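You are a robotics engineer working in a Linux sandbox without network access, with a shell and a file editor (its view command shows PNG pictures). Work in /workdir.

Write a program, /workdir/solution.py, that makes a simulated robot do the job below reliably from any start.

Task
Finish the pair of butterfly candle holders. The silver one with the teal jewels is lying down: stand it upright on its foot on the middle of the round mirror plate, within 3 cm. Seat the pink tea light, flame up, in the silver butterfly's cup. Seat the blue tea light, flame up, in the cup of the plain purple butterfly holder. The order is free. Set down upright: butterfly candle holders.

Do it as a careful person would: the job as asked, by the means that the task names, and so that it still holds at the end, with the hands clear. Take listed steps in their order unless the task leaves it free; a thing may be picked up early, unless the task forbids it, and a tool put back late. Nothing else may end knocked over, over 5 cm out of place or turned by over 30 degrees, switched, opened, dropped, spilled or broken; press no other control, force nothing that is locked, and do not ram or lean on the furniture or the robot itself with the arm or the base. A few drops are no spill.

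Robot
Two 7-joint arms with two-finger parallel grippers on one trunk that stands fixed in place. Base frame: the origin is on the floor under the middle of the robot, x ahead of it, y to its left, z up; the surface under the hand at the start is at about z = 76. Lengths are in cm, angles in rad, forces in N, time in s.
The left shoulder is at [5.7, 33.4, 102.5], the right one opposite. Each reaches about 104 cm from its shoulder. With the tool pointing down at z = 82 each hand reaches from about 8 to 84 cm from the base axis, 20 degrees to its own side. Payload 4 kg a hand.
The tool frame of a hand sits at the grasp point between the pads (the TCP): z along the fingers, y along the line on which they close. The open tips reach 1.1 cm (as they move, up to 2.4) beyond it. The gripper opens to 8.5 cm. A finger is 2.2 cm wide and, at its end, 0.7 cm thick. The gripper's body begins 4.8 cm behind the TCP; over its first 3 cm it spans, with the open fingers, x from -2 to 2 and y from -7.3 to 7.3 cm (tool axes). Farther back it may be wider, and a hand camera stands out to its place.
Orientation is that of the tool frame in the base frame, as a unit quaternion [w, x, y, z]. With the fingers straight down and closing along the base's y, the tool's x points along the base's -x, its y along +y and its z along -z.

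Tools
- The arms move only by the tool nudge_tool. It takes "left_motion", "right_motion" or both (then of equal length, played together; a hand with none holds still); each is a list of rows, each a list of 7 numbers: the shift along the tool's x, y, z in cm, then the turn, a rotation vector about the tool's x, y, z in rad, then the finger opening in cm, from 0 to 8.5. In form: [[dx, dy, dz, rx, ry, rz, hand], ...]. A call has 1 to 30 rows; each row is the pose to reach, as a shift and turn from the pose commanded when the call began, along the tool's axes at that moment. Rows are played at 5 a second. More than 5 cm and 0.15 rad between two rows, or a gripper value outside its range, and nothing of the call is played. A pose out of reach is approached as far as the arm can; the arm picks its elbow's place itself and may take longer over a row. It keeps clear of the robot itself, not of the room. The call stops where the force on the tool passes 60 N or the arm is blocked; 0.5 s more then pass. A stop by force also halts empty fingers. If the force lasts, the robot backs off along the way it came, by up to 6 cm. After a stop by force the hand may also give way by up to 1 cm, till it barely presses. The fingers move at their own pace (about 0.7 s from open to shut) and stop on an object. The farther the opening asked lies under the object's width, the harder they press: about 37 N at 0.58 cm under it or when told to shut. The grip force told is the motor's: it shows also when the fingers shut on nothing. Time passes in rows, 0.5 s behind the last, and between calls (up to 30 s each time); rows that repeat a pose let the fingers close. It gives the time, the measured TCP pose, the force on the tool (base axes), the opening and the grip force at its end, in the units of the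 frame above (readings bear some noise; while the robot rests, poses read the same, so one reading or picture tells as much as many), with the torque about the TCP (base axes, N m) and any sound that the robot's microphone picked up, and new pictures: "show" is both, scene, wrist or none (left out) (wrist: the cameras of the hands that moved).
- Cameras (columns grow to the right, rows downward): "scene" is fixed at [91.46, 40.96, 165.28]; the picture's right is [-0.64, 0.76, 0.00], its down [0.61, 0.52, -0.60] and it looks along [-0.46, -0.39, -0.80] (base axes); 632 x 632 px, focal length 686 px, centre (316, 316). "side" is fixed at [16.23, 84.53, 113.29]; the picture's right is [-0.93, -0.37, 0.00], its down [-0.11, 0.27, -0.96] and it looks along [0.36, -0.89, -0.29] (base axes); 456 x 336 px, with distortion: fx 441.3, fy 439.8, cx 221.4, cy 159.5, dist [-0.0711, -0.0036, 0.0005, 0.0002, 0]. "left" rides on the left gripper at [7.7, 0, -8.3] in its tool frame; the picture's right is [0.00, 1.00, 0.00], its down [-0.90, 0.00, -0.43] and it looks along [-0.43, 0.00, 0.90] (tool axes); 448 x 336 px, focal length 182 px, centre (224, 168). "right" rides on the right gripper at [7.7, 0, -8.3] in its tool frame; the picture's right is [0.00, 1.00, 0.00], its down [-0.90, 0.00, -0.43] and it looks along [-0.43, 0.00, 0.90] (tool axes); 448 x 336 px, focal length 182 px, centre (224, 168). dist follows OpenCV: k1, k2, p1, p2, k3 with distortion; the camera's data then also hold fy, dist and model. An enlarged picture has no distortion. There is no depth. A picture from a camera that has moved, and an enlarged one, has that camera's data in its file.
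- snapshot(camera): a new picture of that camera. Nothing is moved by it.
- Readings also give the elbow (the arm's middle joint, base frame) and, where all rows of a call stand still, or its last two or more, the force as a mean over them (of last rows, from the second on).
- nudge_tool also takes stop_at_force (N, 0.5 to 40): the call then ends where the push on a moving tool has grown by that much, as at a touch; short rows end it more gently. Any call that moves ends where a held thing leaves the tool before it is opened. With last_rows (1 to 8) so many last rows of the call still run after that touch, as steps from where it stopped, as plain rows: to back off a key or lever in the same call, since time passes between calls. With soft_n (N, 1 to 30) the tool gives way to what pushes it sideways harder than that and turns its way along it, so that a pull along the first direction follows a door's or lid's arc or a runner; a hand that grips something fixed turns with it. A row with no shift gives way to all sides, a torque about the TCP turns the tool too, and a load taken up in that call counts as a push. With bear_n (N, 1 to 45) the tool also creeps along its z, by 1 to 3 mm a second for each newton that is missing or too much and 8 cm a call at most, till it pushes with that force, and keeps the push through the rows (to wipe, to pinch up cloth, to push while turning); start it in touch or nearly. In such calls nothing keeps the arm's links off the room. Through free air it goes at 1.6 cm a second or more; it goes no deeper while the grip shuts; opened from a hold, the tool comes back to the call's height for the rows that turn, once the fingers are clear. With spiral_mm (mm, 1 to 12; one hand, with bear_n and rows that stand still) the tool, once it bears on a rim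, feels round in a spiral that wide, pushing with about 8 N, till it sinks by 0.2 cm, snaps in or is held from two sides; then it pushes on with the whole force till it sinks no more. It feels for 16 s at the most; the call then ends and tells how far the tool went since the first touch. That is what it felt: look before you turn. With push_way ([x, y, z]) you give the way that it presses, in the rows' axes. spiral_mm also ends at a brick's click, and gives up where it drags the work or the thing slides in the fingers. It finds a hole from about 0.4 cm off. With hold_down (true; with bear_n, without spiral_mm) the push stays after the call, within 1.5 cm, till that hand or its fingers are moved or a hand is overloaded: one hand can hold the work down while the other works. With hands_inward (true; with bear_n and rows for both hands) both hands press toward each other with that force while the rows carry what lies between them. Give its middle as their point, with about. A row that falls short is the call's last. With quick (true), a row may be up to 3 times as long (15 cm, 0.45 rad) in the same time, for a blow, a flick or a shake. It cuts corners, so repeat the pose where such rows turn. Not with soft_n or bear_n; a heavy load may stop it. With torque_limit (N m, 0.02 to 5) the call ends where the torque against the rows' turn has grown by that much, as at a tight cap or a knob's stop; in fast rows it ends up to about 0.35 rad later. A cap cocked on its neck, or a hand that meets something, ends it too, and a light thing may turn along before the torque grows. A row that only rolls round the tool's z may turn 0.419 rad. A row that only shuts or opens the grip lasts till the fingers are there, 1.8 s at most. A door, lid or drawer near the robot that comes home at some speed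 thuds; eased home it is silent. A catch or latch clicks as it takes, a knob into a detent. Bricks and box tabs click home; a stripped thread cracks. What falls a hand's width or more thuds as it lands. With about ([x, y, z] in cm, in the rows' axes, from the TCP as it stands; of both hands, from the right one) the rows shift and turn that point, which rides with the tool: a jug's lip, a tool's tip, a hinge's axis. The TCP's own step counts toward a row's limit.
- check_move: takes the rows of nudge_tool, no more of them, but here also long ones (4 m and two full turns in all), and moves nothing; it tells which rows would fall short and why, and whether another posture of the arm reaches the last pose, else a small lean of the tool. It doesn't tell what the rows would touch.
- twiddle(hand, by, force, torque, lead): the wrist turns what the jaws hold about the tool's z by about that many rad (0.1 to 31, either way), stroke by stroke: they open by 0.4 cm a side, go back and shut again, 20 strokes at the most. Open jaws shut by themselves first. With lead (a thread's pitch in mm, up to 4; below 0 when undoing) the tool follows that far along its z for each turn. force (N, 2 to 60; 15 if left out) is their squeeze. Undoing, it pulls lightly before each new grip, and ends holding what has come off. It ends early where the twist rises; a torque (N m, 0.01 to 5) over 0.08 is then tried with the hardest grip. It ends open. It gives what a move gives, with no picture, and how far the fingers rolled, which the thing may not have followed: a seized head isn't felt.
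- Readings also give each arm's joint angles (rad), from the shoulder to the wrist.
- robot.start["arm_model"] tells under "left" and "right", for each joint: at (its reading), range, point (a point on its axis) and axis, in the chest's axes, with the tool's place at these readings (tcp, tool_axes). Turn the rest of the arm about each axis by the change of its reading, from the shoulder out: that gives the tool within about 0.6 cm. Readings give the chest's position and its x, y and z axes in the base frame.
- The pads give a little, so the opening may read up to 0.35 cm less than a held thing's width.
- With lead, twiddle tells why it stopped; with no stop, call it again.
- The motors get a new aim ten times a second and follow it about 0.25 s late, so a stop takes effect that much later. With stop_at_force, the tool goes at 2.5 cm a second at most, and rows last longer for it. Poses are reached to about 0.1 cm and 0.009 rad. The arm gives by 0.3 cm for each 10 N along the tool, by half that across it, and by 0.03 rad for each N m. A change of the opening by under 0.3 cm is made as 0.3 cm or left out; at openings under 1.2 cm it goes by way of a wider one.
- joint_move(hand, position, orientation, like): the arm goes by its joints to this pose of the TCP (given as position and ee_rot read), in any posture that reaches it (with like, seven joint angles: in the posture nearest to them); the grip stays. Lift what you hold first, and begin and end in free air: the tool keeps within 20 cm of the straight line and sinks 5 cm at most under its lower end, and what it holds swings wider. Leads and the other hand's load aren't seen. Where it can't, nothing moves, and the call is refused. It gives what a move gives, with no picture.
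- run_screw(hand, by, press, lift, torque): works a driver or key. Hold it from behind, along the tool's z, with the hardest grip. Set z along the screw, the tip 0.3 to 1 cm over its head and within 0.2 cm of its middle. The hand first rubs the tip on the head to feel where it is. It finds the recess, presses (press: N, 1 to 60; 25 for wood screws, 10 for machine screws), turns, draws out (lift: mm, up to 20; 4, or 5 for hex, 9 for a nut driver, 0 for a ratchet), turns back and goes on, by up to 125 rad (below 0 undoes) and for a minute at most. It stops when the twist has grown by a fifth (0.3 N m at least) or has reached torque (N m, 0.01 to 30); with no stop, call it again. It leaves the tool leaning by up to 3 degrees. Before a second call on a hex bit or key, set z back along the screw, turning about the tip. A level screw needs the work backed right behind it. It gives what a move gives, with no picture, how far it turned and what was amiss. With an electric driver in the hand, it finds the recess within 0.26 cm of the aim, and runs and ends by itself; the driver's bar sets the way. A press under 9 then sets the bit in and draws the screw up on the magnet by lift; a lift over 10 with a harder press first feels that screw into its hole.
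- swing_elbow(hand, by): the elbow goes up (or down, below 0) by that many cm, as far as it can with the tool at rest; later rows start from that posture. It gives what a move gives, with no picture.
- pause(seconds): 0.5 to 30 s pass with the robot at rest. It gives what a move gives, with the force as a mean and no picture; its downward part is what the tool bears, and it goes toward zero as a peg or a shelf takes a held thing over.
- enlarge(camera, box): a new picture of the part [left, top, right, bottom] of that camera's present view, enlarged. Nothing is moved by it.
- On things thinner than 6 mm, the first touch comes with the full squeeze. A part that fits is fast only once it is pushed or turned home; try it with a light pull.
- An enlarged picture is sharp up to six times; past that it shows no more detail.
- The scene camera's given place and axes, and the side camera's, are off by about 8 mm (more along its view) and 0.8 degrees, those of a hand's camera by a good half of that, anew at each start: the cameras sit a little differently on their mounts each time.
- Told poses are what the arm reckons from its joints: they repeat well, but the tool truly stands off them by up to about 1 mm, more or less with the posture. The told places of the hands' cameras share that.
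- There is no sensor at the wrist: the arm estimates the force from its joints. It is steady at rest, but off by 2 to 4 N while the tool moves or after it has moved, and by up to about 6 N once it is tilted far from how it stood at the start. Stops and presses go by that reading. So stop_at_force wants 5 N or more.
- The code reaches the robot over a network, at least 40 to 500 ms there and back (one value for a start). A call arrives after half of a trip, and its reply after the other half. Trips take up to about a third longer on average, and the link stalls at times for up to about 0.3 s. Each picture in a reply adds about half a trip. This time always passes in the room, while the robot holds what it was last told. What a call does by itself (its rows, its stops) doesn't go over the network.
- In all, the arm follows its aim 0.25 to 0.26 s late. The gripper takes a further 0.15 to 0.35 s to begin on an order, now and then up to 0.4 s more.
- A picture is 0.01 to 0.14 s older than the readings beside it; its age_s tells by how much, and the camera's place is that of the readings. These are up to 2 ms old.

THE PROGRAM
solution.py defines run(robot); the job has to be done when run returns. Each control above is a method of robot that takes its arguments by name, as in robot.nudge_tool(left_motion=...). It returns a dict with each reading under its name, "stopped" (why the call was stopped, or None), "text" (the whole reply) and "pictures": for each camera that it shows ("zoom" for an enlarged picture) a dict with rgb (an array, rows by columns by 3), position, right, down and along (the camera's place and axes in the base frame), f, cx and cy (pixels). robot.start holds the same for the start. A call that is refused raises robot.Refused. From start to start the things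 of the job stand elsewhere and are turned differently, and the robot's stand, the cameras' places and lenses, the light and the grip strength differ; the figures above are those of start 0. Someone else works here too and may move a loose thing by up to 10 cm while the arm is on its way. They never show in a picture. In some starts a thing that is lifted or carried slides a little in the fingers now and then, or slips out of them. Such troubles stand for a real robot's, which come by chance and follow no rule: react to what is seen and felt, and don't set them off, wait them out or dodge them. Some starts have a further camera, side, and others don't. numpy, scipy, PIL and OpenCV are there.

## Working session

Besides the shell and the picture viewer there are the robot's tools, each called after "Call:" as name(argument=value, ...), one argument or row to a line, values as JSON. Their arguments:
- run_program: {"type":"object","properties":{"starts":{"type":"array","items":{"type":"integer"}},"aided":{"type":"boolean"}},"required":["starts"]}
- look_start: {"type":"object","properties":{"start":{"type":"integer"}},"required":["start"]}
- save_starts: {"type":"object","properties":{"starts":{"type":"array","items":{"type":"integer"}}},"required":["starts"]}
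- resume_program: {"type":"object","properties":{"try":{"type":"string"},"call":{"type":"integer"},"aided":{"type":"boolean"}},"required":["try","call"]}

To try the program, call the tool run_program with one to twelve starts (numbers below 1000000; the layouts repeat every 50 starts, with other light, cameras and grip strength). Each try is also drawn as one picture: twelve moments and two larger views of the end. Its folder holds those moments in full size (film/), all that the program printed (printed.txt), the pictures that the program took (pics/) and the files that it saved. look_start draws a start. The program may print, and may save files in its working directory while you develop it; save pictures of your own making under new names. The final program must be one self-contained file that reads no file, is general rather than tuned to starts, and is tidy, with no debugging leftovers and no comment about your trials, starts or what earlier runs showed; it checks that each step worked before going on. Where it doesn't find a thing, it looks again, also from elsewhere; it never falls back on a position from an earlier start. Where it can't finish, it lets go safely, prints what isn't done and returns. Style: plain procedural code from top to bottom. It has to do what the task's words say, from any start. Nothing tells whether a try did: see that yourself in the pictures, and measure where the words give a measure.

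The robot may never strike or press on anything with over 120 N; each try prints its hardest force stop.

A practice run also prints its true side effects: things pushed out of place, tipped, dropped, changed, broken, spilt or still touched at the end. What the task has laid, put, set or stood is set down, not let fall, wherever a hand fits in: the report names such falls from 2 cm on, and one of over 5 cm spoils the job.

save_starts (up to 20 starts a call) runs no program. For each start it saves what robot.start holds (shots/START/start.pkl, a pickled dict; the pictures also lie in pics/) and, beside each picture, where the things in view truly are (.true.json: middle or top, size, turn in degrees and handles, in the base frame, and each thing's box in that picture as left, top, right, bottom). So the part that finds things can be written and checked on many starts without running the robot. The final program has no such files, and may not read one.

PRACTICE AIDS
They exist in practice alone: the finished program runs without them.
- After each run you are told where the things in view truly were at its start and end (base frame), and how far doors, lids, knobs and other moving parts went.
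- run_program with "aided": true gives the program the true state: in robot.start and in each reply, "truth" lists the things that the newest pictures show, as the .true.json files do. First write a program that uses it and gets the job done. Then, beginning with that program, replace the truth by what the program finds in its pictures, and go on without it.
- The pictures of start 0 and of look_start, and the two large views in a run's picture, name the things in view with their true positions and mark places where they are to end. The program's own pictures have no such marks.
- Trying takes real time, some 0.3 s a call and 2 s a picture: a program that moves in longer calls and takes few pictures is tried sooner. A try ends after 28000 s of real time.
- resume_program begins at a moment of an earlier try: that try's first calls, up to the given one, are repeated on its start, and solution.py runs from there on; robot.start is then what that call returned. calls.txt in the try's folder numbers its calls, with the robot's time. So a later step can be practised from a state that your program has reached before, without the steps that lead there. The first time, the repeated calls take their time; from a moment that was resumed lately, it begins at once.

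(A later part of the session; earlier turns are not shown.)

View /workdir/dev/a.png

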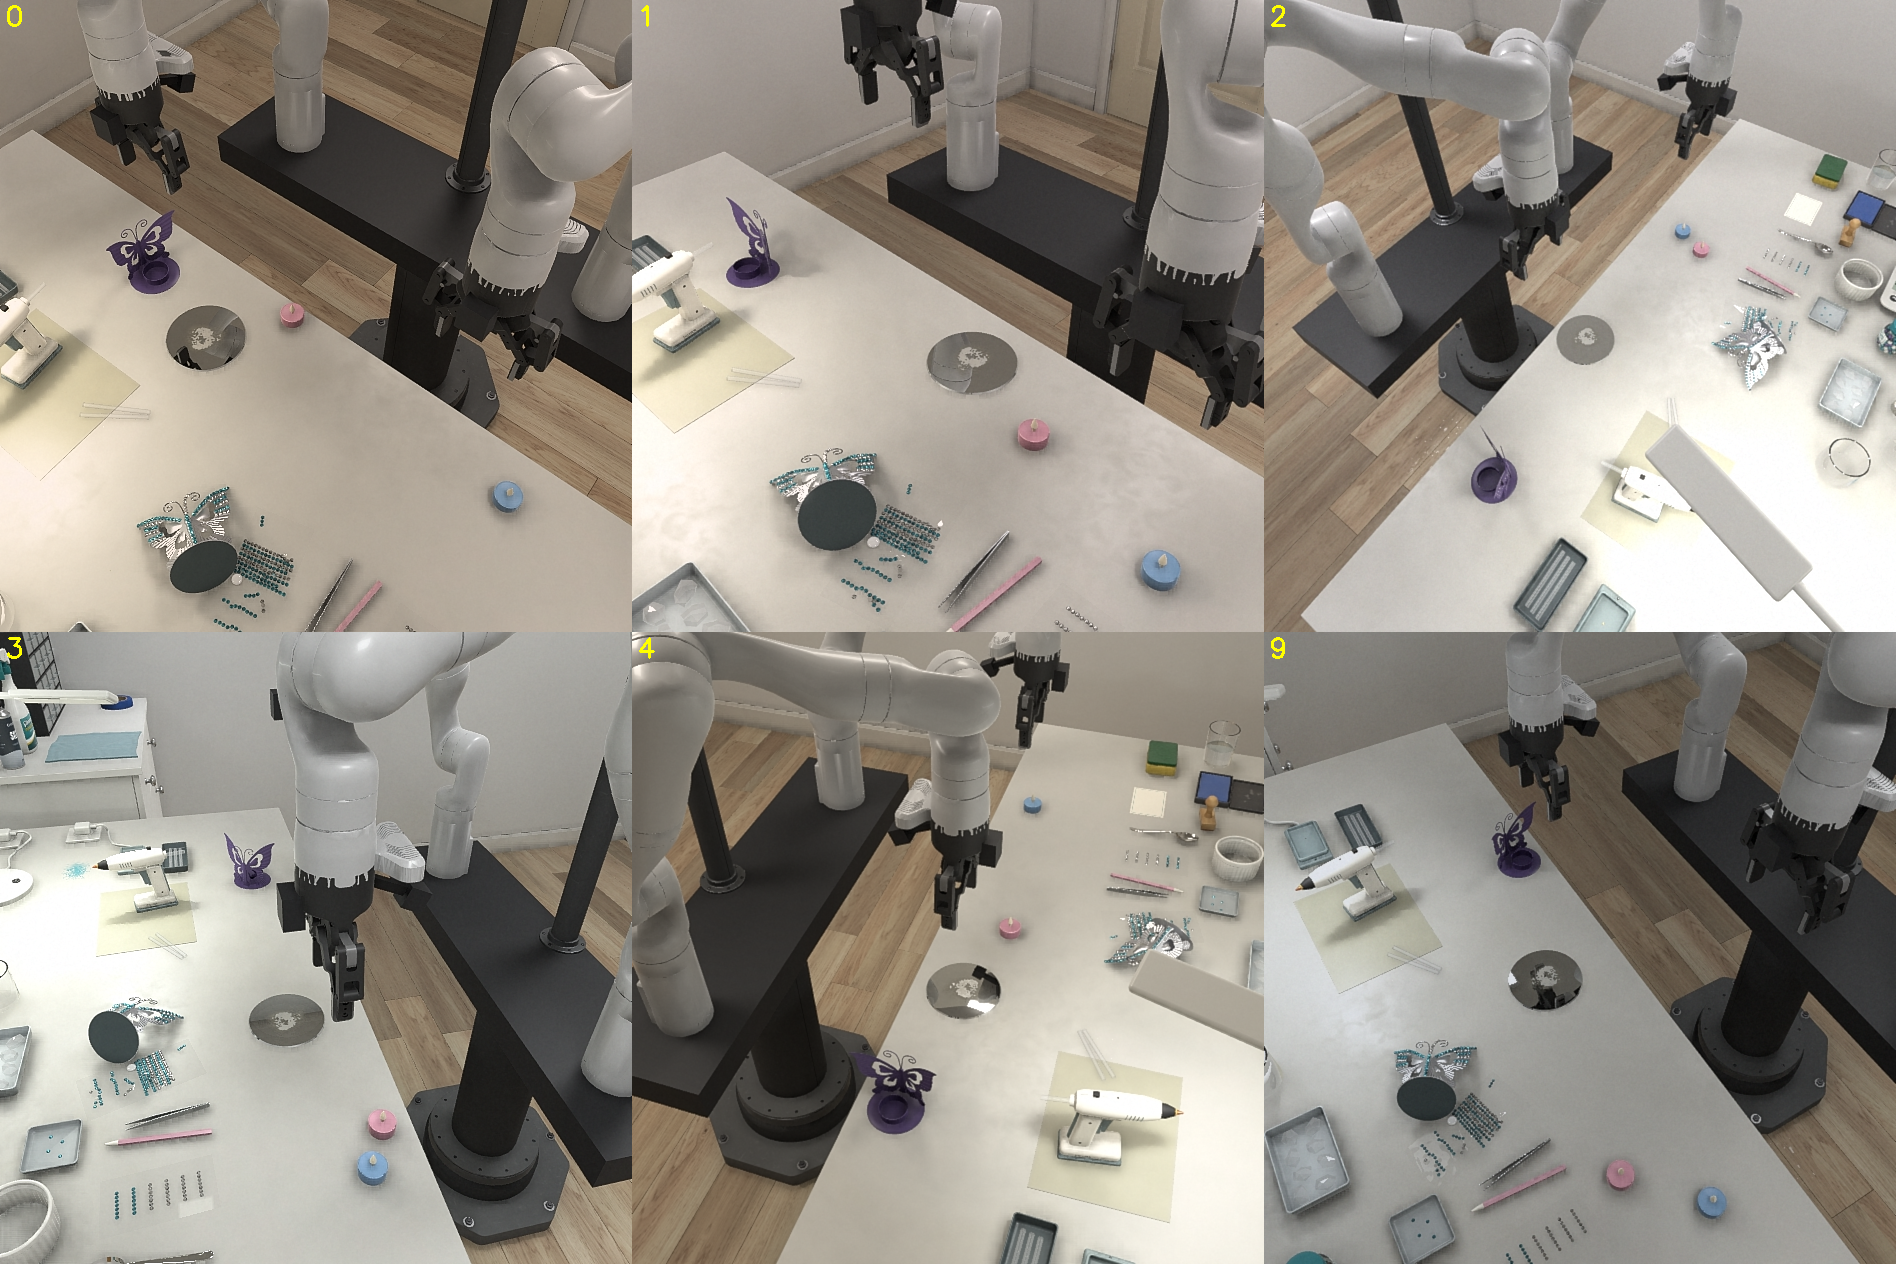

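View /workdir/dev/b.png

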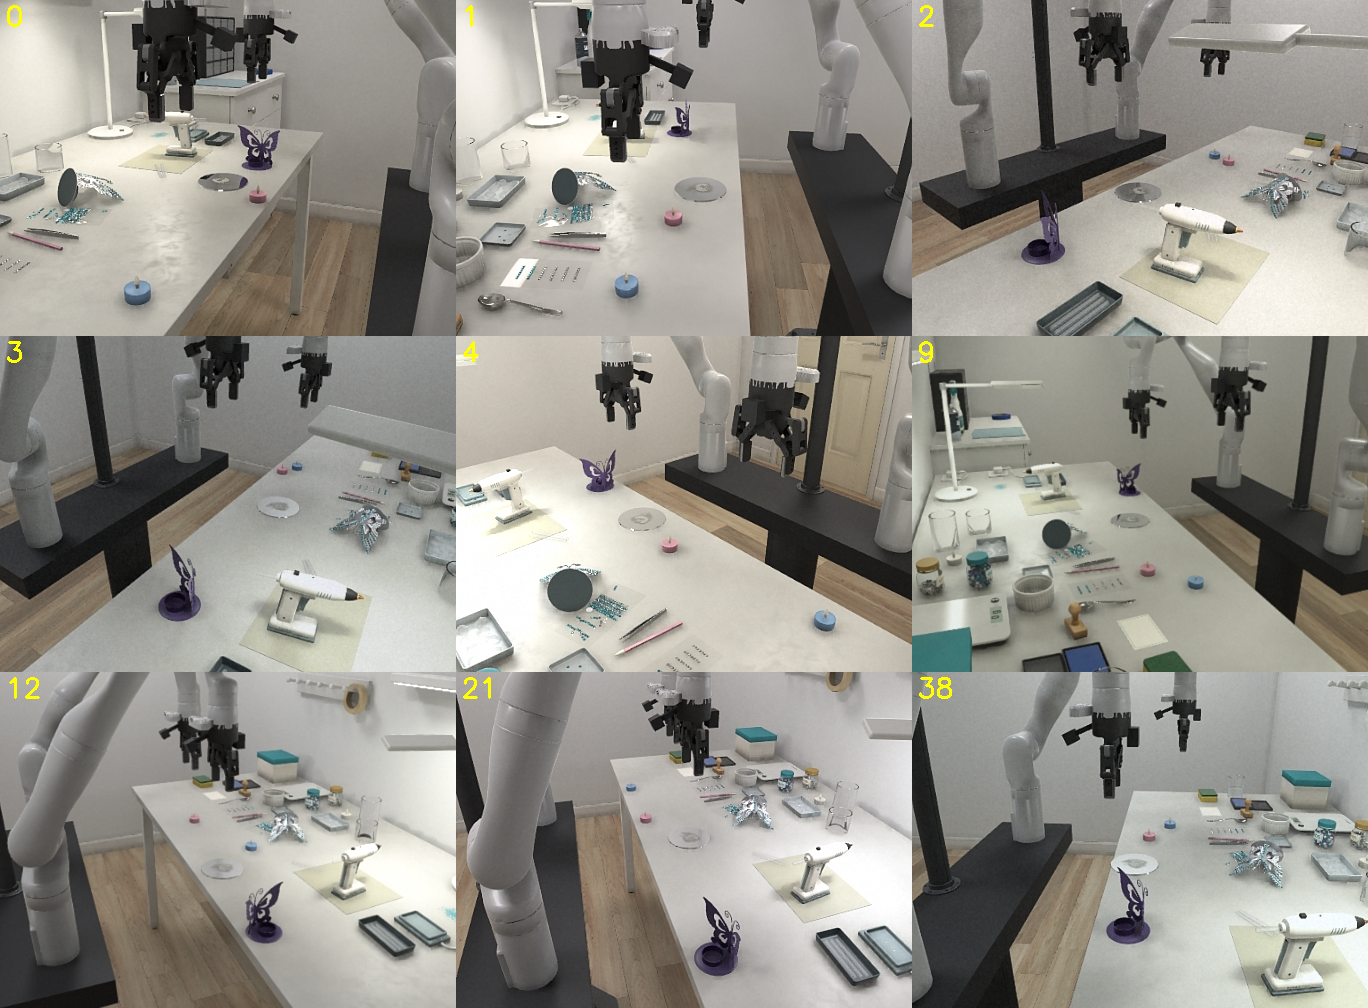

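```bash
cd /workdir; cat > solution.py <<'E'
import numpy as np, pickle
from scipy.spatial.transform import Rotation as Rot
def find(truth,name,key='centre'):
    for t in truth:
        if t['name']==name and key in t: return t
def run(robot):
    s=robot.start
    print(s.keys())
    print(s['truth'])
    tr=s['truth']['things'] if isinstance(s['truth'],dict) else s['truth']
    J=np.array([77.9,10.3,77.8]); P=np.array([50.5,-27.3,81.4])
    for cam in ('scene','side'):
        p=s['pictures'][cam]
        for X in (J,P):
            d=X-p['position']; z=d@p['along']
            u=p['cx']+p['f']*(d@p['right'])/z; v=p['cy']+p['f']*(d@p['down'])/z
            h=9*p['f']/z
            r=robot.enlarge(camera=cam,box=[int(u-h),int(v-h),int(u+h),int(min(v+h,p['rgb'].shape[0]))])
            z=r['pictures']['zoom']
            print({k:(v if k!='rgb' else v.shape) for k,v in z.items()})
            print(r['text'])
E
```

```text
(no output)
```

Call:
run_program(
  starts=[0],
  aided=true,
)

```text
start 0: the program ran to its end; ended at 0 s after 4 calls; force stops 0; side effects: none; picture: runs/004_start0/film.png
truly, at the start (base frame, cm): jewelled butterfly candle holder middle [77.9, 10.3, 77.8], turned 154.0 degrees; mirror candle plate top [54.2, -11.4, 76.3], turned 101.0 degrees; pink battery tea light middle [42.7, -3.3, 77.8], turned 115.0 degrees; tea light cup top [80.1, 14.7, 79.0], turned 154.0 degrees; blue battery tea light middle [47.4, 38.6, 77.8], turned -178.0 degrees; plain holder cup top [50.6, -26.5, 76.4], turned 0.0 degrees; plain butterfly candle holder middle [50.5, -27.3, 81.4], turned -8.0 degrees; hot glue stick middle [71.9, -29.0, 87.3], turned 10.0 degrees; mirror candle plate middle [54.2, -11.4, 76.1], turned 101.0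 degrees; glue gun switch middle [73.9, -28.6, 89.3], slid to 0.0 (shut 0.0, open 0.7); glue gun trigger middle [75.8, -28.3, 83.8], slid to -0.0 (shut 0.0, open 0.8); cordless glue gun middle [77.6, -28.0, 82.5], turned 10.0 degrees; hot glue stick middle [71.7, -12.3, 76.5], turned 123.0 degrees; hot glue stick middle [72.7, -11.6, 76.5], turned 128.0 degrees; seven-stone rhinestone strip middle [69.0, 39.1, 76.1], turned -86.0 degrees; tweezers leg middle [72.0, 28.3, 76.4], turned to -0.0 degrees (shut 0.0, open 4.0)
truly, at the end (base frame, cm): jewelled butterfly candle holder middle [77.9, 10.3, 77.8], turned 154.0 degrees; mirror candle plate top [54.2, -11.4, 76.3], turned 101.0 degrees; pink battery tea light middle [42.7, -3.3, 77.8], turned 115.0 degrees; tea light cup top [80.1, 14.7, 79.0], turned 154.0 degrees; blue battery tea light middle [47.4, 38.6, 77.8], turned -178.0 degrees; plain holder cup top [50.6, -26.5, 76.4], turned 0.0 degrees; plain butterfly candle holder middle [50.5, -27.3, 81.4], turned -8.0 degrees; hot glue stick middle [71.9, -29.0, 87.3], turned 10.0 degrees; mirror candle plate middle [54.2, -11.4, 76.1], turned 101.0 degrees; glue gun switch middle [73.9, -28.6, 89.3], slid to 0.0 (shut 0.0, open 0.7); glue gun trigger middle [75.8, -28.3, 83.8], slid to -0.0 (shut 0.0, open 0.8); cordless glue gun middle [77.6, -28.0, 82.5], turned 10.0 degrees; hot glue stick middle [71.7, -12.3, 76.5], turned 123.0 degrees; hot glue stick middle [72.7, -11.6, 76.5], turned 128.0 degrees; seven-stone rhinestone strip middle [69.0, 39.1, 76.1], turned -86.0 degrees; tweezers leg middle [72.0, 28.3, 76.4], turned to -0.0 degrees (shut 0.0, open 4.0)
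truly, parts that move: glue gun switch slides from 0 (shut) to 7 (open) mm: 0 at the start, 0 to 0 on the way, 0 at the end; glue gun trigger slides from 0 (shut) to 8 (open) mm: -0 at the start, -0 to -0 on the way, -0 at the end; tweezers leg turns from 0 (shut) to 4 (open) degrees: -0 at the start, -0 to -0 on the way, -0 at the end
yaw': 10.0, 'tilt': 0, 'foot_top_z': [86.9, 87.6]}, {'name': 'mirror candle plate', 'centre': [54.2, -11.4, 76.1], 'size': [12.7, 12.7, 0.3], 'yaw': 101.0, 'tilt': 0, 'foot_top_z': [76.0, 76.3]}, {'name': 'glue gun switch', 'centre': [73.9, -28.6, 89.3], 'handles': [[73.9, -28.6, 89.4]], 'moves': 'slides', 'axis': [0.98, 0.17, 0.0], 'now': 0.0, 'shut_open': [0.0, 0.7]}, {'name': 'glue gun trigger', 'centre': [75.8, -28.3, 83.8], 'handles': [[76.3, -28.2, 82.9]], 'moves': 'slides', 'axis': [-0.98, -0.17, 0.0], 'now': -0.0, 'shut_open': [0.0, 0.8]}, {'name': 'cordless glue gun', 'centre': [77.6, -28.0, 82.5], 'size': [15.2, 4.6, 12.8], 'yaw': 10.0, 'tilt': 0, 'foot_top_z': [76.1, 88.9]}, {'name': 'hot glue stick', 'centre': [71.7, -12.3, 76.5], 'size': [10.0, 0.7, 0.7], 'yaw': 123.0, 'tilt': 2, 'foot_top_z': [76.0, 76.9]}, {'name': 'hot glue stick', 'centre': [72.7, -11.6, 76.5], 'size': [10.0, 0.7, 0.7], 'yaw': 128.0, 'tilt': 2, 'foot_top_z': [76.0, 76.9]}, {'name': 'seven-stone rhinestone strip', 'centre': [69.0, 39.1, 76.1], 'size': [3.7, 0.5, 0.2], 'yaw': -86.0, 'tilt': 0, 'foot_top_z': [76.0, 76.2]}, {'name': 'tweezers leg', 'centre': [72.0, 28.3, 76.4], 'moves': 'turns', 'axis': [0.0, 0.0, -1.0], 'pivot': [67.0, 27.5, 76.0], 'now': -0.0, 'shut_open': [0.0, 4.0]}]
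{'position': array([ 91.46,  40.96, 165.28]), 'right': array([-0.6446,  0.7645,  0.    ]), 'down': array([ 0.6109,  0.5151, -0.6012]), 'along': array([-0.4596, -0.3876, -0.7991]), 'f': 3097.6, 'cx': 835.1, 'cy': -686.2, 'age_s': 0.042, 'rgb': (632, 632, 3)}
4.51 times; it has an f, cx and cy of its own
{'position': array([ 91.46,  40.96, 165.28]), 'right': array([-0.6446,  0.7645,  0.    ]), 'down': array([ 0.6109,  0.5151, -0.6012]), 'along': array([-0.4596, -0.3876, -0.7991]), 'f': 3942.4, 'cx': 1223.8, 'cy': 660.7, 'age_s': 0.019, 'rgb': (632, 632, 3)}
5.75 times; it has an f, cx and cy of its own
{'position': array([ 16.23,  84.53, 113.29]), 'right': array([-0.9275, -0.3738,  0.    ]), 'down': array([-0.1102,  0.2733, -0.9556]), 'along': array([ 0.3572, -0.8863, -0.2947]), 'f': 1790.3, 'cx': 772.5, 'cy': 43.2, 'age_s': 0.016, 'rgb': (334, 456, 3)}
4.06 times; it has an f, cx and cy of its own
{'position': array([ 16.23,  84.53, 113.29]), 'right': array([-0.9275, -0.3738,  0.    ]), 'down': array([-0.1102,  0.2733, -0.9556]), 'along': array([ 0.3572, -0.8863, -0.2947]), 'f': 2221.7, 'cx': 45.7, 'cy': 240.4, 'age_s': 0.016, 'rgb': (334, 456, 3)}
5.03 times; it has an f, cx and cy of its own
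```

```bash
cd /workdir; ls -R runs/004_start0; cat runs/004_start0/calls.txt; cd runs/004_start0/pics; python3 -c "
import cv2,glob,numpy as np
fs=sorted(glob.glob('*zoom*.png')); print(fs)
I=[cv2.imread(f) for f in fs]
I=[cv2.resize(i,(800,int(800*i.shape[0]/i.shape[1])),interpolation=cv2.INTER_CUBIC) for i in I]
cv2.imwrite('/workdir/dev/a.png',np.vstack([np.hstack(I[:2]),np.hstack(I[2:])]))
"
```

```text
runs/004_start0:
calls.txt
film
film.png
pics
printed.txt
solution.py

runs/004_start0/film:
00_0s.png
01_0s.png
02_0s.png
03_0s.png
04_0s.png
05_0s.png
06_0s.png
07_0s.png
08_0s.png
09_0s.png
10_0s.png
11_0s.png

runs/004_start0/pics:
000_left.json
000_left.png
000_right.json
000_right.png
000_scene.json
000_scene.png
000_side.json
000_side.png
001_zoom.json
001_zoom.png
002_zoom.json
002_zoom.png
003_zoom.json
003_zoom.png
004_zoom.json
004_zoom.png
1 0.1 s enlarge
2 0.2 s enlarge
3 0.3 s enlarge
4 0.4 s enlarge
['001_zoom.png', '002_zoom.png', '003_zoom.png', '004_zoom.png']
```

View /workdir/dev/a.png

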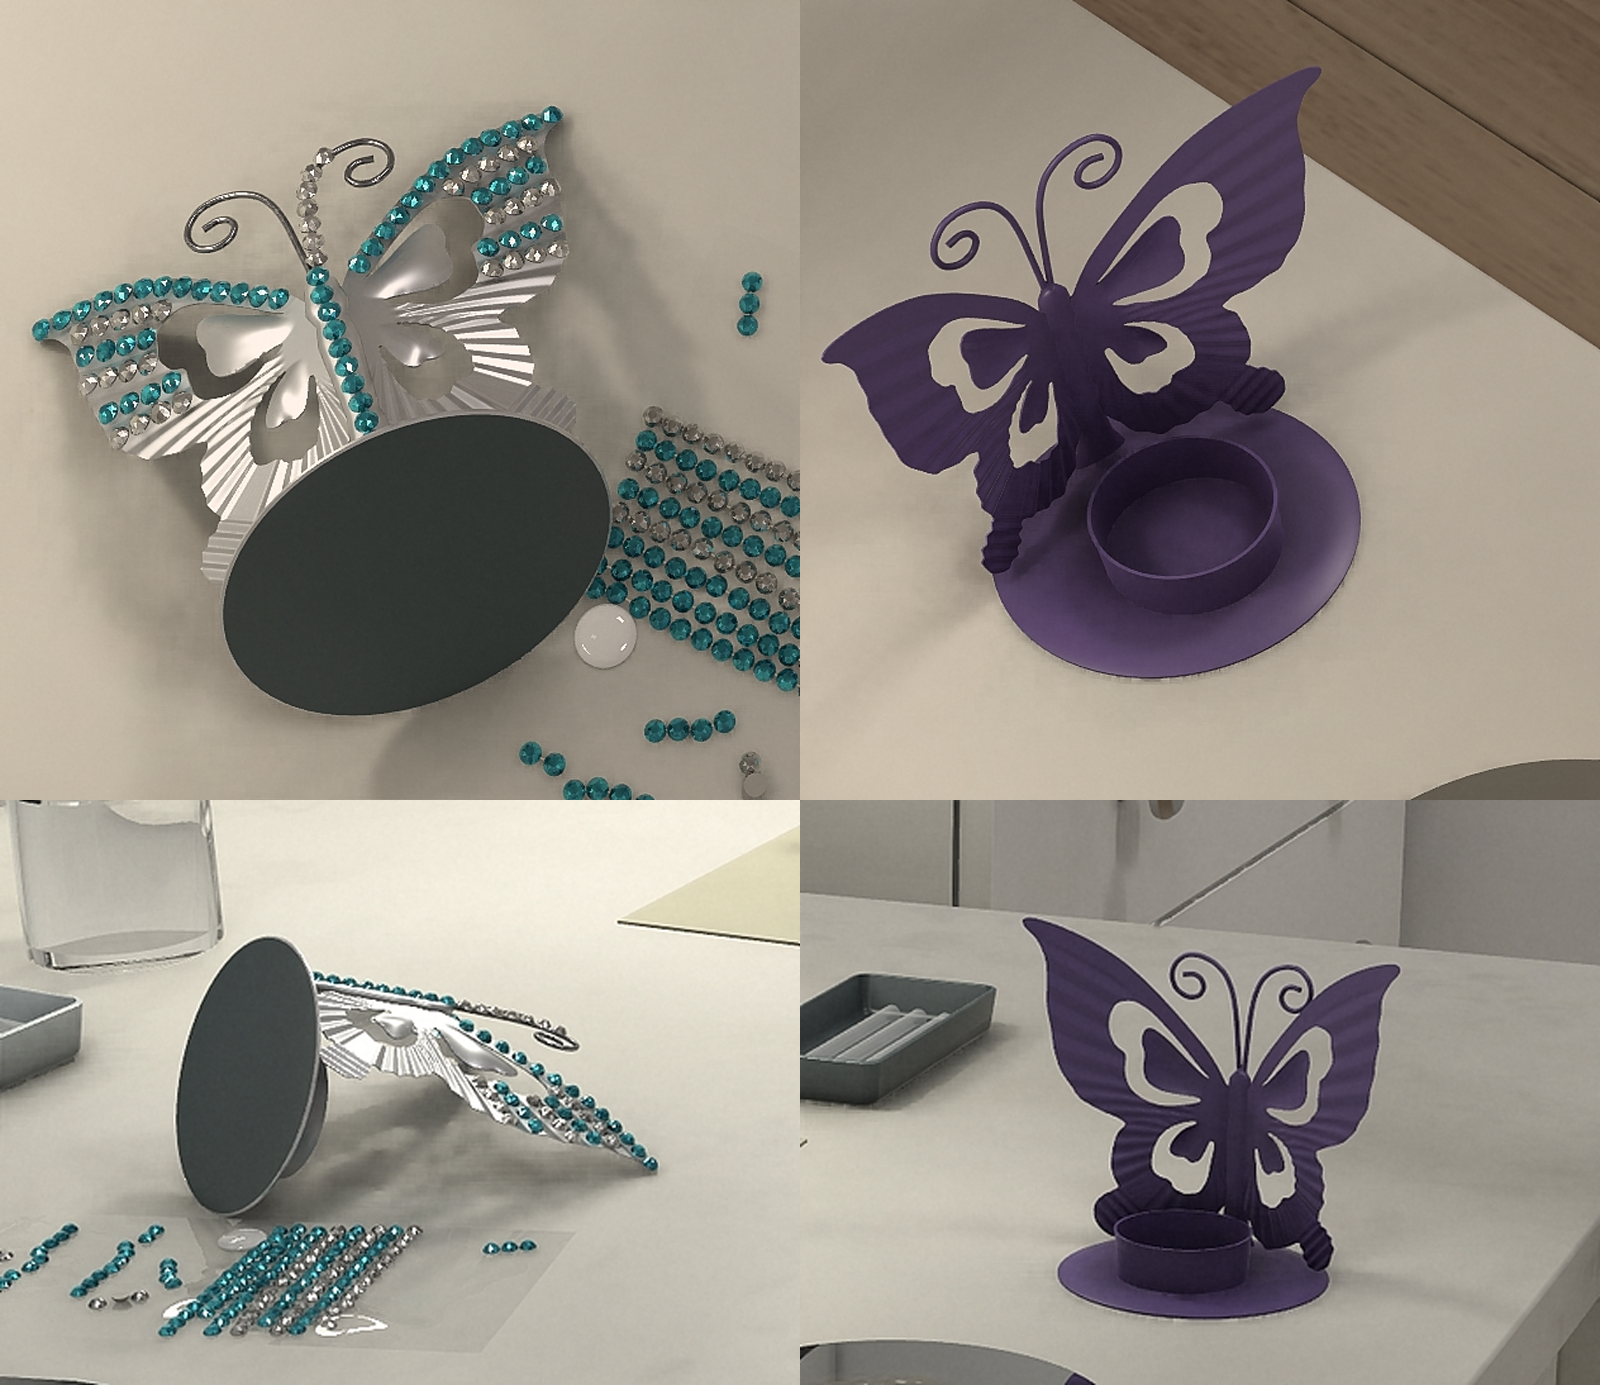

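```bash
cd /workdir; cat > dev/lib.py <<'E'
import numpy as np, pickle, time
from scipy.spatial.transform import Rotation as Rot
np.set_printoptions(precision=2,suppress=True,linewidth=150)
CAM_T=np.array([7.7,0,-8.3])
def unit(v): v=np.array(v,float); return v/np.linalg.norm(v)
def pose_of(r,h):
    w,x,y,z=r[h+'_ee_rot']; return np.array(r[h+'_position'],float),Rot.from_quat([x,y,z,w]).as_matrix()
def frame(z,y):
    z=unit(z); y=np.array(y,float); y=unit(y-z*(y@z)); return np.column_stack([np.cross(y,z),y,z])
def downR(yaw): return frame([0,0,-1],[-np.sin(yaw),np.cos(yaw),0])
class B: pass
def init(robot):
    B.robot=robot; B.r=robot.start; B.gap={h:min(8.5,robot.start[h+'_finger_gap']) for h in('left','right')}
def rows_to(h,p,R,gap,step=4.0,turn=0.13):
    p0,R0=pose_of(B.r,h)
    d=R0.T@(np.array(p)-p0); w=Rot.from_matrix(R0.T@R).as_rotvec()
    n=int(max(1,np.ceil(np.linalg.norm(d)/step),np.ceil(np.linalg.norm(w)/turn)))
    return [[*(d*k/n),*(w*k/n),gap] for k in range(1,n+1)]
def go(h,p,R,gap=None,step=4.0,turn=0.13,show=None,**kw):
    if gap is not None: B.gap[h]=gap
    while True:
        rows=rows_to(h,p,R,B.gap[h],step,turn)
        a={h+'_motion':[[float(x) for x in r] for r in rows[:30]]}
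        if show and len(rows)<=30: a['show']=show
        B.r=B.robot.nudge_tool(**a,**kw)
        if B.r['stopped'] or len(rows)<=30: break
    q,Q=pose_of(B.r,h)
    print('go',h,np.array(p),'err',q-p,round(Rot.from_matrix(Q.T@R).magnitude(),3),'F',B.r[h+'_force'],'gap',B.r[h+'_finger_gap'],B.r[h+'_grip_force'],'q',B.r[h+'_joint angles'],B.r['stopped'])
    return B.r
def jgo(h,p,R,like=None):
    x,y,z,w=Rot.from_matrix(R).as_quat()
    kw={} if like is None else {'like':[float(a) for a in like]}
    B.r=B.robot.joint_move(hand=h,position=[float(a) for a in p],orientation=[float(w),float(x),float(y),float(z)],**kw)
    q,Q=pose_of(B.r,h)
    print('jgo',h,np.array(p),'err',q-p,'q',B.r[h+'_joint angles'],B.r['stopped'])
def proj(c,X):
    d=np.asarray(X,float)-c['position']; z=d@c['along']
    return np.stack([c['cx']+c['f']*(d@c['right'])/z,c['cy']+c['f']*(d@c['down'])/z],-1)
def hand_cam(h):
    p,R=pose_of(B.r,h); c0=B.robot.start['pictures'][h]; p0,R0=pose_of(B.robot.start,h); M=R@R0.T
    return dict(position=p+M@(c0['position']-p0),right=M@c0['right'],down=M@c0['down'],along=M@c0['along'],f=c0['f'],cx=c0['cx'],cy=c0['cy'])
def zoom(cam,X,rad):
    c=hand_cam(cam) if cam in('left','right') else B.robot.start['pictures'][cam]
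    H,W=B.robot.start['pictures'][cam]['rgb'].shape[:2]
    u,v=proj(c,X); hh=rad*c['f']/((X-c['position'])@c['along']); hw=hh*W/H
    hw=min(hw,W/2); hh=min(hh,H/2); u=np.clip(u,hw,W-hw); v=np.clip(v,hh,H-hh)
    return B.robot.enlarge(camera=cam,box=[int(u-hw),int(v-hh),int(u+hw),int(v+hh)])['pictures']['zoom']
def view_pose(X,az,el,dist,off=0.25):
    """camera looks at X from azimuth az/elevation el; camera lies above the tool"""
    v=-np.array([np.cos(el)*np.cos(az),np.cos(el)*np.sin(az),np.sin(el)])
    y=np.array([np.sin(az),-np.cos(az),0])
    R=frame(v,y)
    return R
def find(truth,name,key='centre'):
    for t in truth:
        if t['name']==name and key in t: return t
E
cat > dev/exp.py <<'E'
def run(robot):
    init(robot)
    J=np.array([77.9,11.3,79.5]); P=np.array([50.5,-27.3,80.5])
    out=[]
    def shot(h,X,tag):
        z=zoom(h,X,8.5); out.append((tag,h,pose_of(B.r,h),z))
    # tool pointing down, camera sees target
    for yaw in (0,0.8,1.57,2.2,-0.8,-1.57,-2.2):
        R=downR(yaw)
        p=P+np.array([0,0,14])-R@np.array([3,0,0])
        go('right',p,R); shot('right',P,'P')
    go('right',P+[0,0,22],downR(0))
    for az,el in ((np.pi/2-0.14,0.45),(np.pi-0.14,0.6),(-np.pi/2-0.14,0.45)):
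        v=-np.array([np.cos(el)*np.cos(az),np.cos(el)*np.sin(az),np.sin(el)])
        R=frame(v,[np.sin(az),-np.cos(az),0])
        if R[2,0]<0: R=frame(v,[-np.sin(az),np.cos(az),0])
        p=P-v*16-R@np.array([3,0,0])
        go('right',P+[0,0,20],downR(az-np.pi if az>0 else az+np.pi)@np.diag([-1,-1,1]) if False else downR(0))
        try:
            jgo('right',p+[0,0,12],R); go('right',p,R); shot('right',P,'P'); go('right',p+[0,0,12],R)
            jgo('right',P+[0,0,24],downR(0))
        except robot.Refused as e: print(e)
    go('right',[45,-35,102],downR(0))
    for yaw in (0,0.8,1.57,-0.8,-1.57,-2.0):
        R=downR(yaw)
        p=J+np.array([0,0,13])-R@np.array([3,0,0])
        go('left',p,R); shot('left',J,'J')
    out.append(('full','left',pose_of(B.r,'left'),robot.snapshot(camera='left')['pictures']['left']))
    pickle.dump(out,open('shots.pkl','wb'))
E
cat dev/lib.py dev/exp.py > solution.py
```

```text
(no output)
```

Call:
run_program(
  starts=[0],
)

```text
start 0: the program ran to its end; ended at 40 s after 39 calls; force stops 0; side effects: none; picture: runs/005_start0/film.png
truly, at the start (base frame, cm): jewelled butterfly candle holder middle [77.9, 10.3, 77.8], turned 154.0 degrees; mirror candle plate top [54.2, -11.4, 76.3], turned 101.0 degrees; pink battery tea light middle [42.7, -3.3, 77.8], turned 115.0 degrees; tea light cup top [80.1, 14.7, 79.0], turned 154.0 degrees; blue battery tea light middle [47.4, 38.6, 77.8], turned -178.0 degrees; plain holder cup top [50.6, -26.5, 76.4], turned 0.0 degrees; plain butterfly candle holder middle [50.5, -27.3, 81.4], turned -8.0 degrees; hot glue stick middle [71.9, -29.0, 87.3], turned 10.0 degrees; mirror candle plate middle [54.2, -11.4, 76.1], turned 101.0 degrees; glue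 gun switch middle [73.9, -28.6, 89.3], slid to 0.0 (shut 0.0, open 0.7); glue gun trigger middle [75.8, -28.3, 83.8], slid to -0.0 (shut 0.0, open 0.8); cordless glue gun middle [77.6, -28.0, 82.5], turned 10.0 degrees; hot glue stick middle [71.7, -12.3, 76.5], turned 123.0 degrees; hot glue stick middle [72.7, -11.6, 76.5], turned 128.0 degrees; seven-stone rhinestone strip middle [69.0, 39.1, 76.1], turned -86.0 degrees; tweezers leg middle [72.0, 28.3, 76.4], turned to -0.0 degrees (shut 0.0, open 4.0)
truly, at the end (base frame, cm): jewelled butterfly candle holder middle [77.9, 10.3, 77.8], turned 154.0 degrees; mirror candle plate top [54.2, -11.4, 76.3], turned 101.0 degrees; pink battery tea light middle [42.7, -3.3, 77.8], turned 115.0 degrees; tea light cup top [80.1, 14.7, 79.0], turned 154.0 degrees; blue battery tea light middle [47.4, 38.6, 77.8], turned -178.0 degrees; plain holder cup top [50.6, -26.5, 76.4], turned 0.0 degrees; four-stone rhinestone strip middle [73.7, 16.0, 76.1], turned 106.0 degrees; four-stone rhinestone strip middle [74.2, 16.3, 76.1], turned 104.0 degrees; four-stone rhinestone strip middle [74.7, 16.4, 76.1], turned 103.0 degrees; four-stone rhinestone strip middle [75.2, 16.7, 76.1], turned 105.0 degrees; four-stone rhinestone strip middle [75.7, 16.9, 76.1], turned 107.0 degrees; four-stone rhinestone strip middle [76.2, 17.2, 76.1], turned 104.0 degrees; three-stone rhinestone strip middle [70.5, 15.2, 76.1], turned -144.0 degrees; three-stone rhinestone strip middle [76.9, 17.1, 76.1], turned 110.0 degrees; four-stone rhinestone strip middle [73.1, 18.0, 76.1], turned 106.0 degrees; four-stone rhinestone strip middle [73.6, 18.3, 76.1], turned 107.0 degrees
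truly, parts that move: glue gun switch slides from 0 (shut) to 7 (open) mm: 0 at the start, 0 to 0 on the way, 0 at the end; glue gun trigger slides from 0 (shut) to 8 (open) mm: -0 at the start, -0 to -0 on the way, -0 at the end; tweezers leg turns from 0 (shut) to 4 (open) degrees: -0 at the start, -0 to -0 on the way, -0 at the end
 94.5] err [-0.    0.06 -0.01] 0.003 F [0.3, 2.8, -0.5] gap 8.52 0.0 q [-0.681, 0.904, -1.454, 1.634, 0.904, 1.442, 0.707] None
go right [ 48.73 -29.73  94.5 ] err [-0.02  0.03 -0.07] 0.005 F [0.5, 0.7, -0.4] gap 8.52 0.1 q [-0.679, 0.785, -1.342, 1.691, 0.791, 1.328, 0.124] None
go right [ 50.5 -27.3 102.5] err [-0.02 -0.05  0.1 ] 0.008 F [-0.1, 2.1, -1.8] gap 8.52 0.1 q [-0.595, 0.958, -1.724, 1.463, 0.965, 1.754, 2.173] None
go right [ 50.5 -27.3 100.5] err [-0.02  0.01 -0.03] 0.007 F [-0.2, 0.9, -0.1] gap 8.52 0.2 q [-0.599, 0.977, -1.7, 1.515, 0.986, 1.71, 2.143] None
it found no way there; nothing moved
go right [ 50.5 -27.3 100.5] err [ 0.02 -0.02  0.02] 0.004 F [0.2, 1.6, 0.1] gap 8.52 0.0 q [-0.6, 0.981, -1.702, 1.508, 0.981, 1.714, 2.149] None
it found no way there; nothing moved
go right [ 50.5 -27.3 100.5] err [ 0.04 -0.01 -0.02] 0.008 F [0.3, 1.5, -0.1] gap 8.52 0.1 q [-0.592, 0.981, -1.696, 1.499, 0.979, 1.721, 2.15] None
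jgo right [ 48.31 -42.86  96.76] err [ 0.05 -0.02  0.04] q [-1.37, 1.426, -1.566, 1.475, 0.314, 1.351, 1.456] None
go right [ 48.31 -42.86  84.76] err [-0.11 -0.02 -0.07] 0.004 F [1.5, -0.2, -0.6] gap 8.52 0.0 q [-1.367, 1.595, -1.422, 1.491, 0.436, 1.271, 1.59] None
go right [ 48.31 -42.86  96.76] err [0.   0.09 0.04] 0.007 F [3.4, -0.7, -1.5] gap 8.52 0.0 q [-1.368, 1.408, -1.553, 1.48, 0.307, 1.346, 1.463] None
jgo right [ 50.5 -27.3 104.5] err [ 0.   -0.02  0.02] q [-0.593, 0.719, -1.41, 1.41, 0.707, 1.592, 2.388] None
go right [ 45 -35 102] err [ 0.03  0.05 -0.07] 0.006 F [0.2, 0.7, 0.0] gap 8.52 0.1 q [-0.939, 0.688, -1.536, 1.663, 0.689, 1.473, 2.475] None
go left [80.9 11.3 92.5] err [-7.36  3.57  1.89] 0.004 F [0.3, -1.6, 0.8] gap 8.52 0.1 q [0.257, 1.258, -0.738, 0.026, 0.73, 1.862, 2.868] None
go left [79.99 13.45 92.5 ] err [-6.14  1.4   1.88] 0.742 F [0.2, -0.5, -1.0] gap 8.52 0.0 q [0.255, 1.255, -0.733, 0.035, 0.728, 1.848, 2.805] None
go left [77.9 14.3 92.5] err [-3.79  0.48  1.31] 1.321 F [1.2, -1.6, 1.0] gap 8.52 0.2 q [0.258, 1.267, -0.724, 0.021, 0.721, 1.843, 2.62] None
go left [79.99  9.15 92.5 ] err [-5.68  5.44  1.31] 0.986 F [1.0, -1.1, 0.0] gap 8.52 0.0 q [0.26, 1.269, -0.723, 0.019, 0.721, 1.836, 2.681] None
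go left [77.9  8.3 92.5] err [-3.53  5.81  1.12] 1.63 F [0.8, -0.4, -0.1] gap 8.52 0.0 q [0.265, 1.271, -0.721, 0.019, 0.716, 1.829, 2.801] None
go left [76.65  8.57 92.5 ] err [-2.19  4.95  0.91] 1.82 F [-0.1, -1.6, -0.1] gap 8.52 0.0 q [0.274, 1.264, -0.347, 0.028, 0.347, 1.819, 3.039] None
```

```bash
cd /workdir; ls runs/005_start0; cat > dev/tile.py <<'E'
import cv2,numpy as np
def tile(ims,n,path,w=None):
    ims=[i if i.ndim==3 else np.dstack([i]*3) for i in ims]
    if w: ims=[cv2.resize(i,(w,int(round(w*i.shape[0]/i.shape[1]))),interpolation=cv2.INTER_AREA if w<i.shape[1] else cv2.INTER_CUBIC) for i in ims]
    H=max(i.shape[0] for i in ims); W=max(i.shape[1] for i in ims)
    ims=[cv2.copyMakeBorder(i,0,H-i.shape[0],0,W-i.shape[1],cv2.BORDER_CONSTANT) for i in ims]
    while len(ims)%n: ims.append(ims[0]*0)
    cv2.imwrite(path,np.vstack([np.hstack(ims[i:i+n]) for i in range(0,len(ims),n)])[:,:,::-1])
E
cd dev; python3 -c "
import pickle,tile
o=pickle.load(open('../runs/005_start0/shots.pkl','rb'))
print([(a[0],a[3]['f']) for a in o])
tile.tile([a[3]['rgb'] for a in o[:9]]+[o[-1][3]['rgb']]+[o[11][3]['rgb'],o[13][3]['rgb']],4,'a.png')"
```

```text
calls.txt
film
film.png
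pics
printed.txt
shots.pkl
solution.py
[('P', 437.0), ('P', 439.4), ('P', 437.8), ('P', 439.4), ('P', 437.8), ('P', 437.8), ('P', 437.0), ('P', 475.2), ('J', 515.1), ('J', 510.8), ('J', 492.3), ('J', 492.3), ('J', 492.3), ('J', 492.3), ('full', 182.4)]
```

View /workdir/dev/a.png

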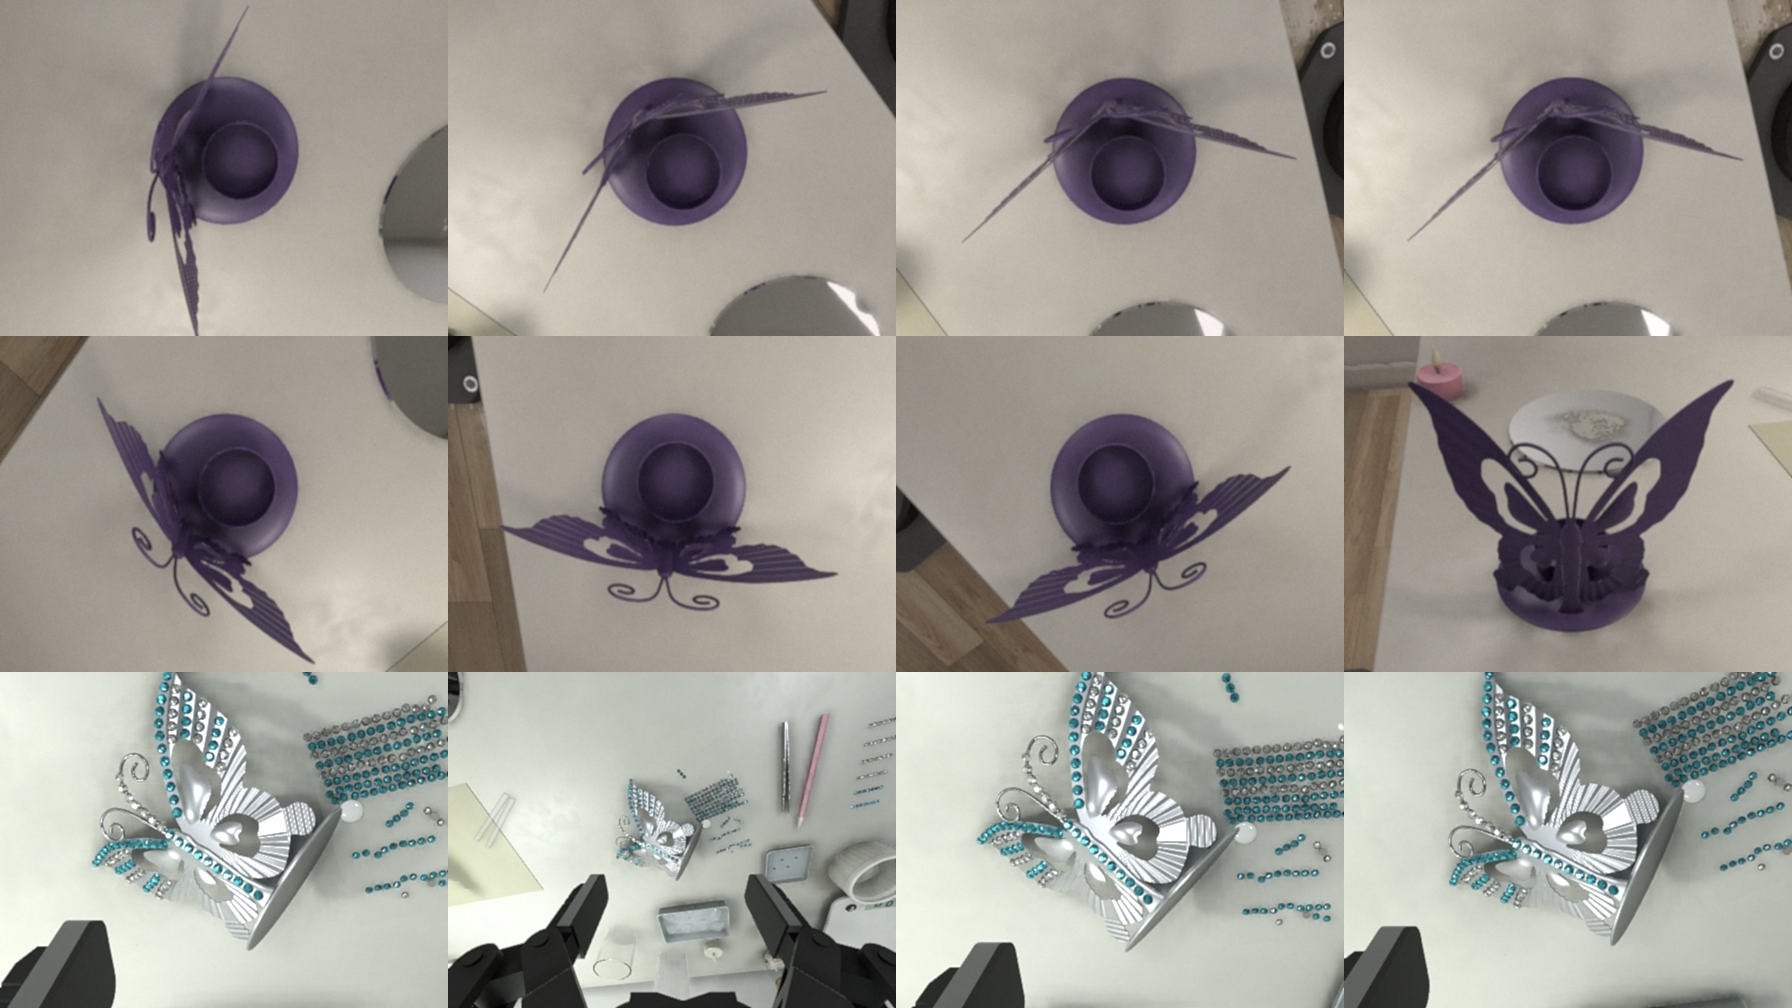

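```bash
cd /workdir/dev; cat > m1.py <<'E'
import pickle,tile,cv2,numpy as np,json
o=pickle.load(open('../runs/005_start0/shots.pkl','rb'))
def grid(im,s=2,st=20):
    im=cv2.resize(im,None,fx=s,fy=s,interpolation=cv2.INTER_CUBIC)
    im=(255*(im/255.)**0.6).astype(np.uint8)
    for x in range(0,im.shape[1]//s,st):
        cv2.line(im,(x*s,0),(x*s,6),(255,0,0),1); 
        if x%40==0: cv2.putText(im,str(x),(x*s+2,18),0,0.4,(255,0,0),1)
    for y in range(0,im.shape[0]//s,st):
        cv2.line(im,(0,y*s),(6,y*s),(255,0,0),1); 
        if y%40==0: cv2.putText(im,str(y),(8,y*s+4),0,0.4,(255,0,0),1)
    return im
tile.tile([grid(o[i][3]['rgb']) for i in (2,7,5,8)],2,'a.png')
E
python3 m1.py
```

```text
(no output)
```

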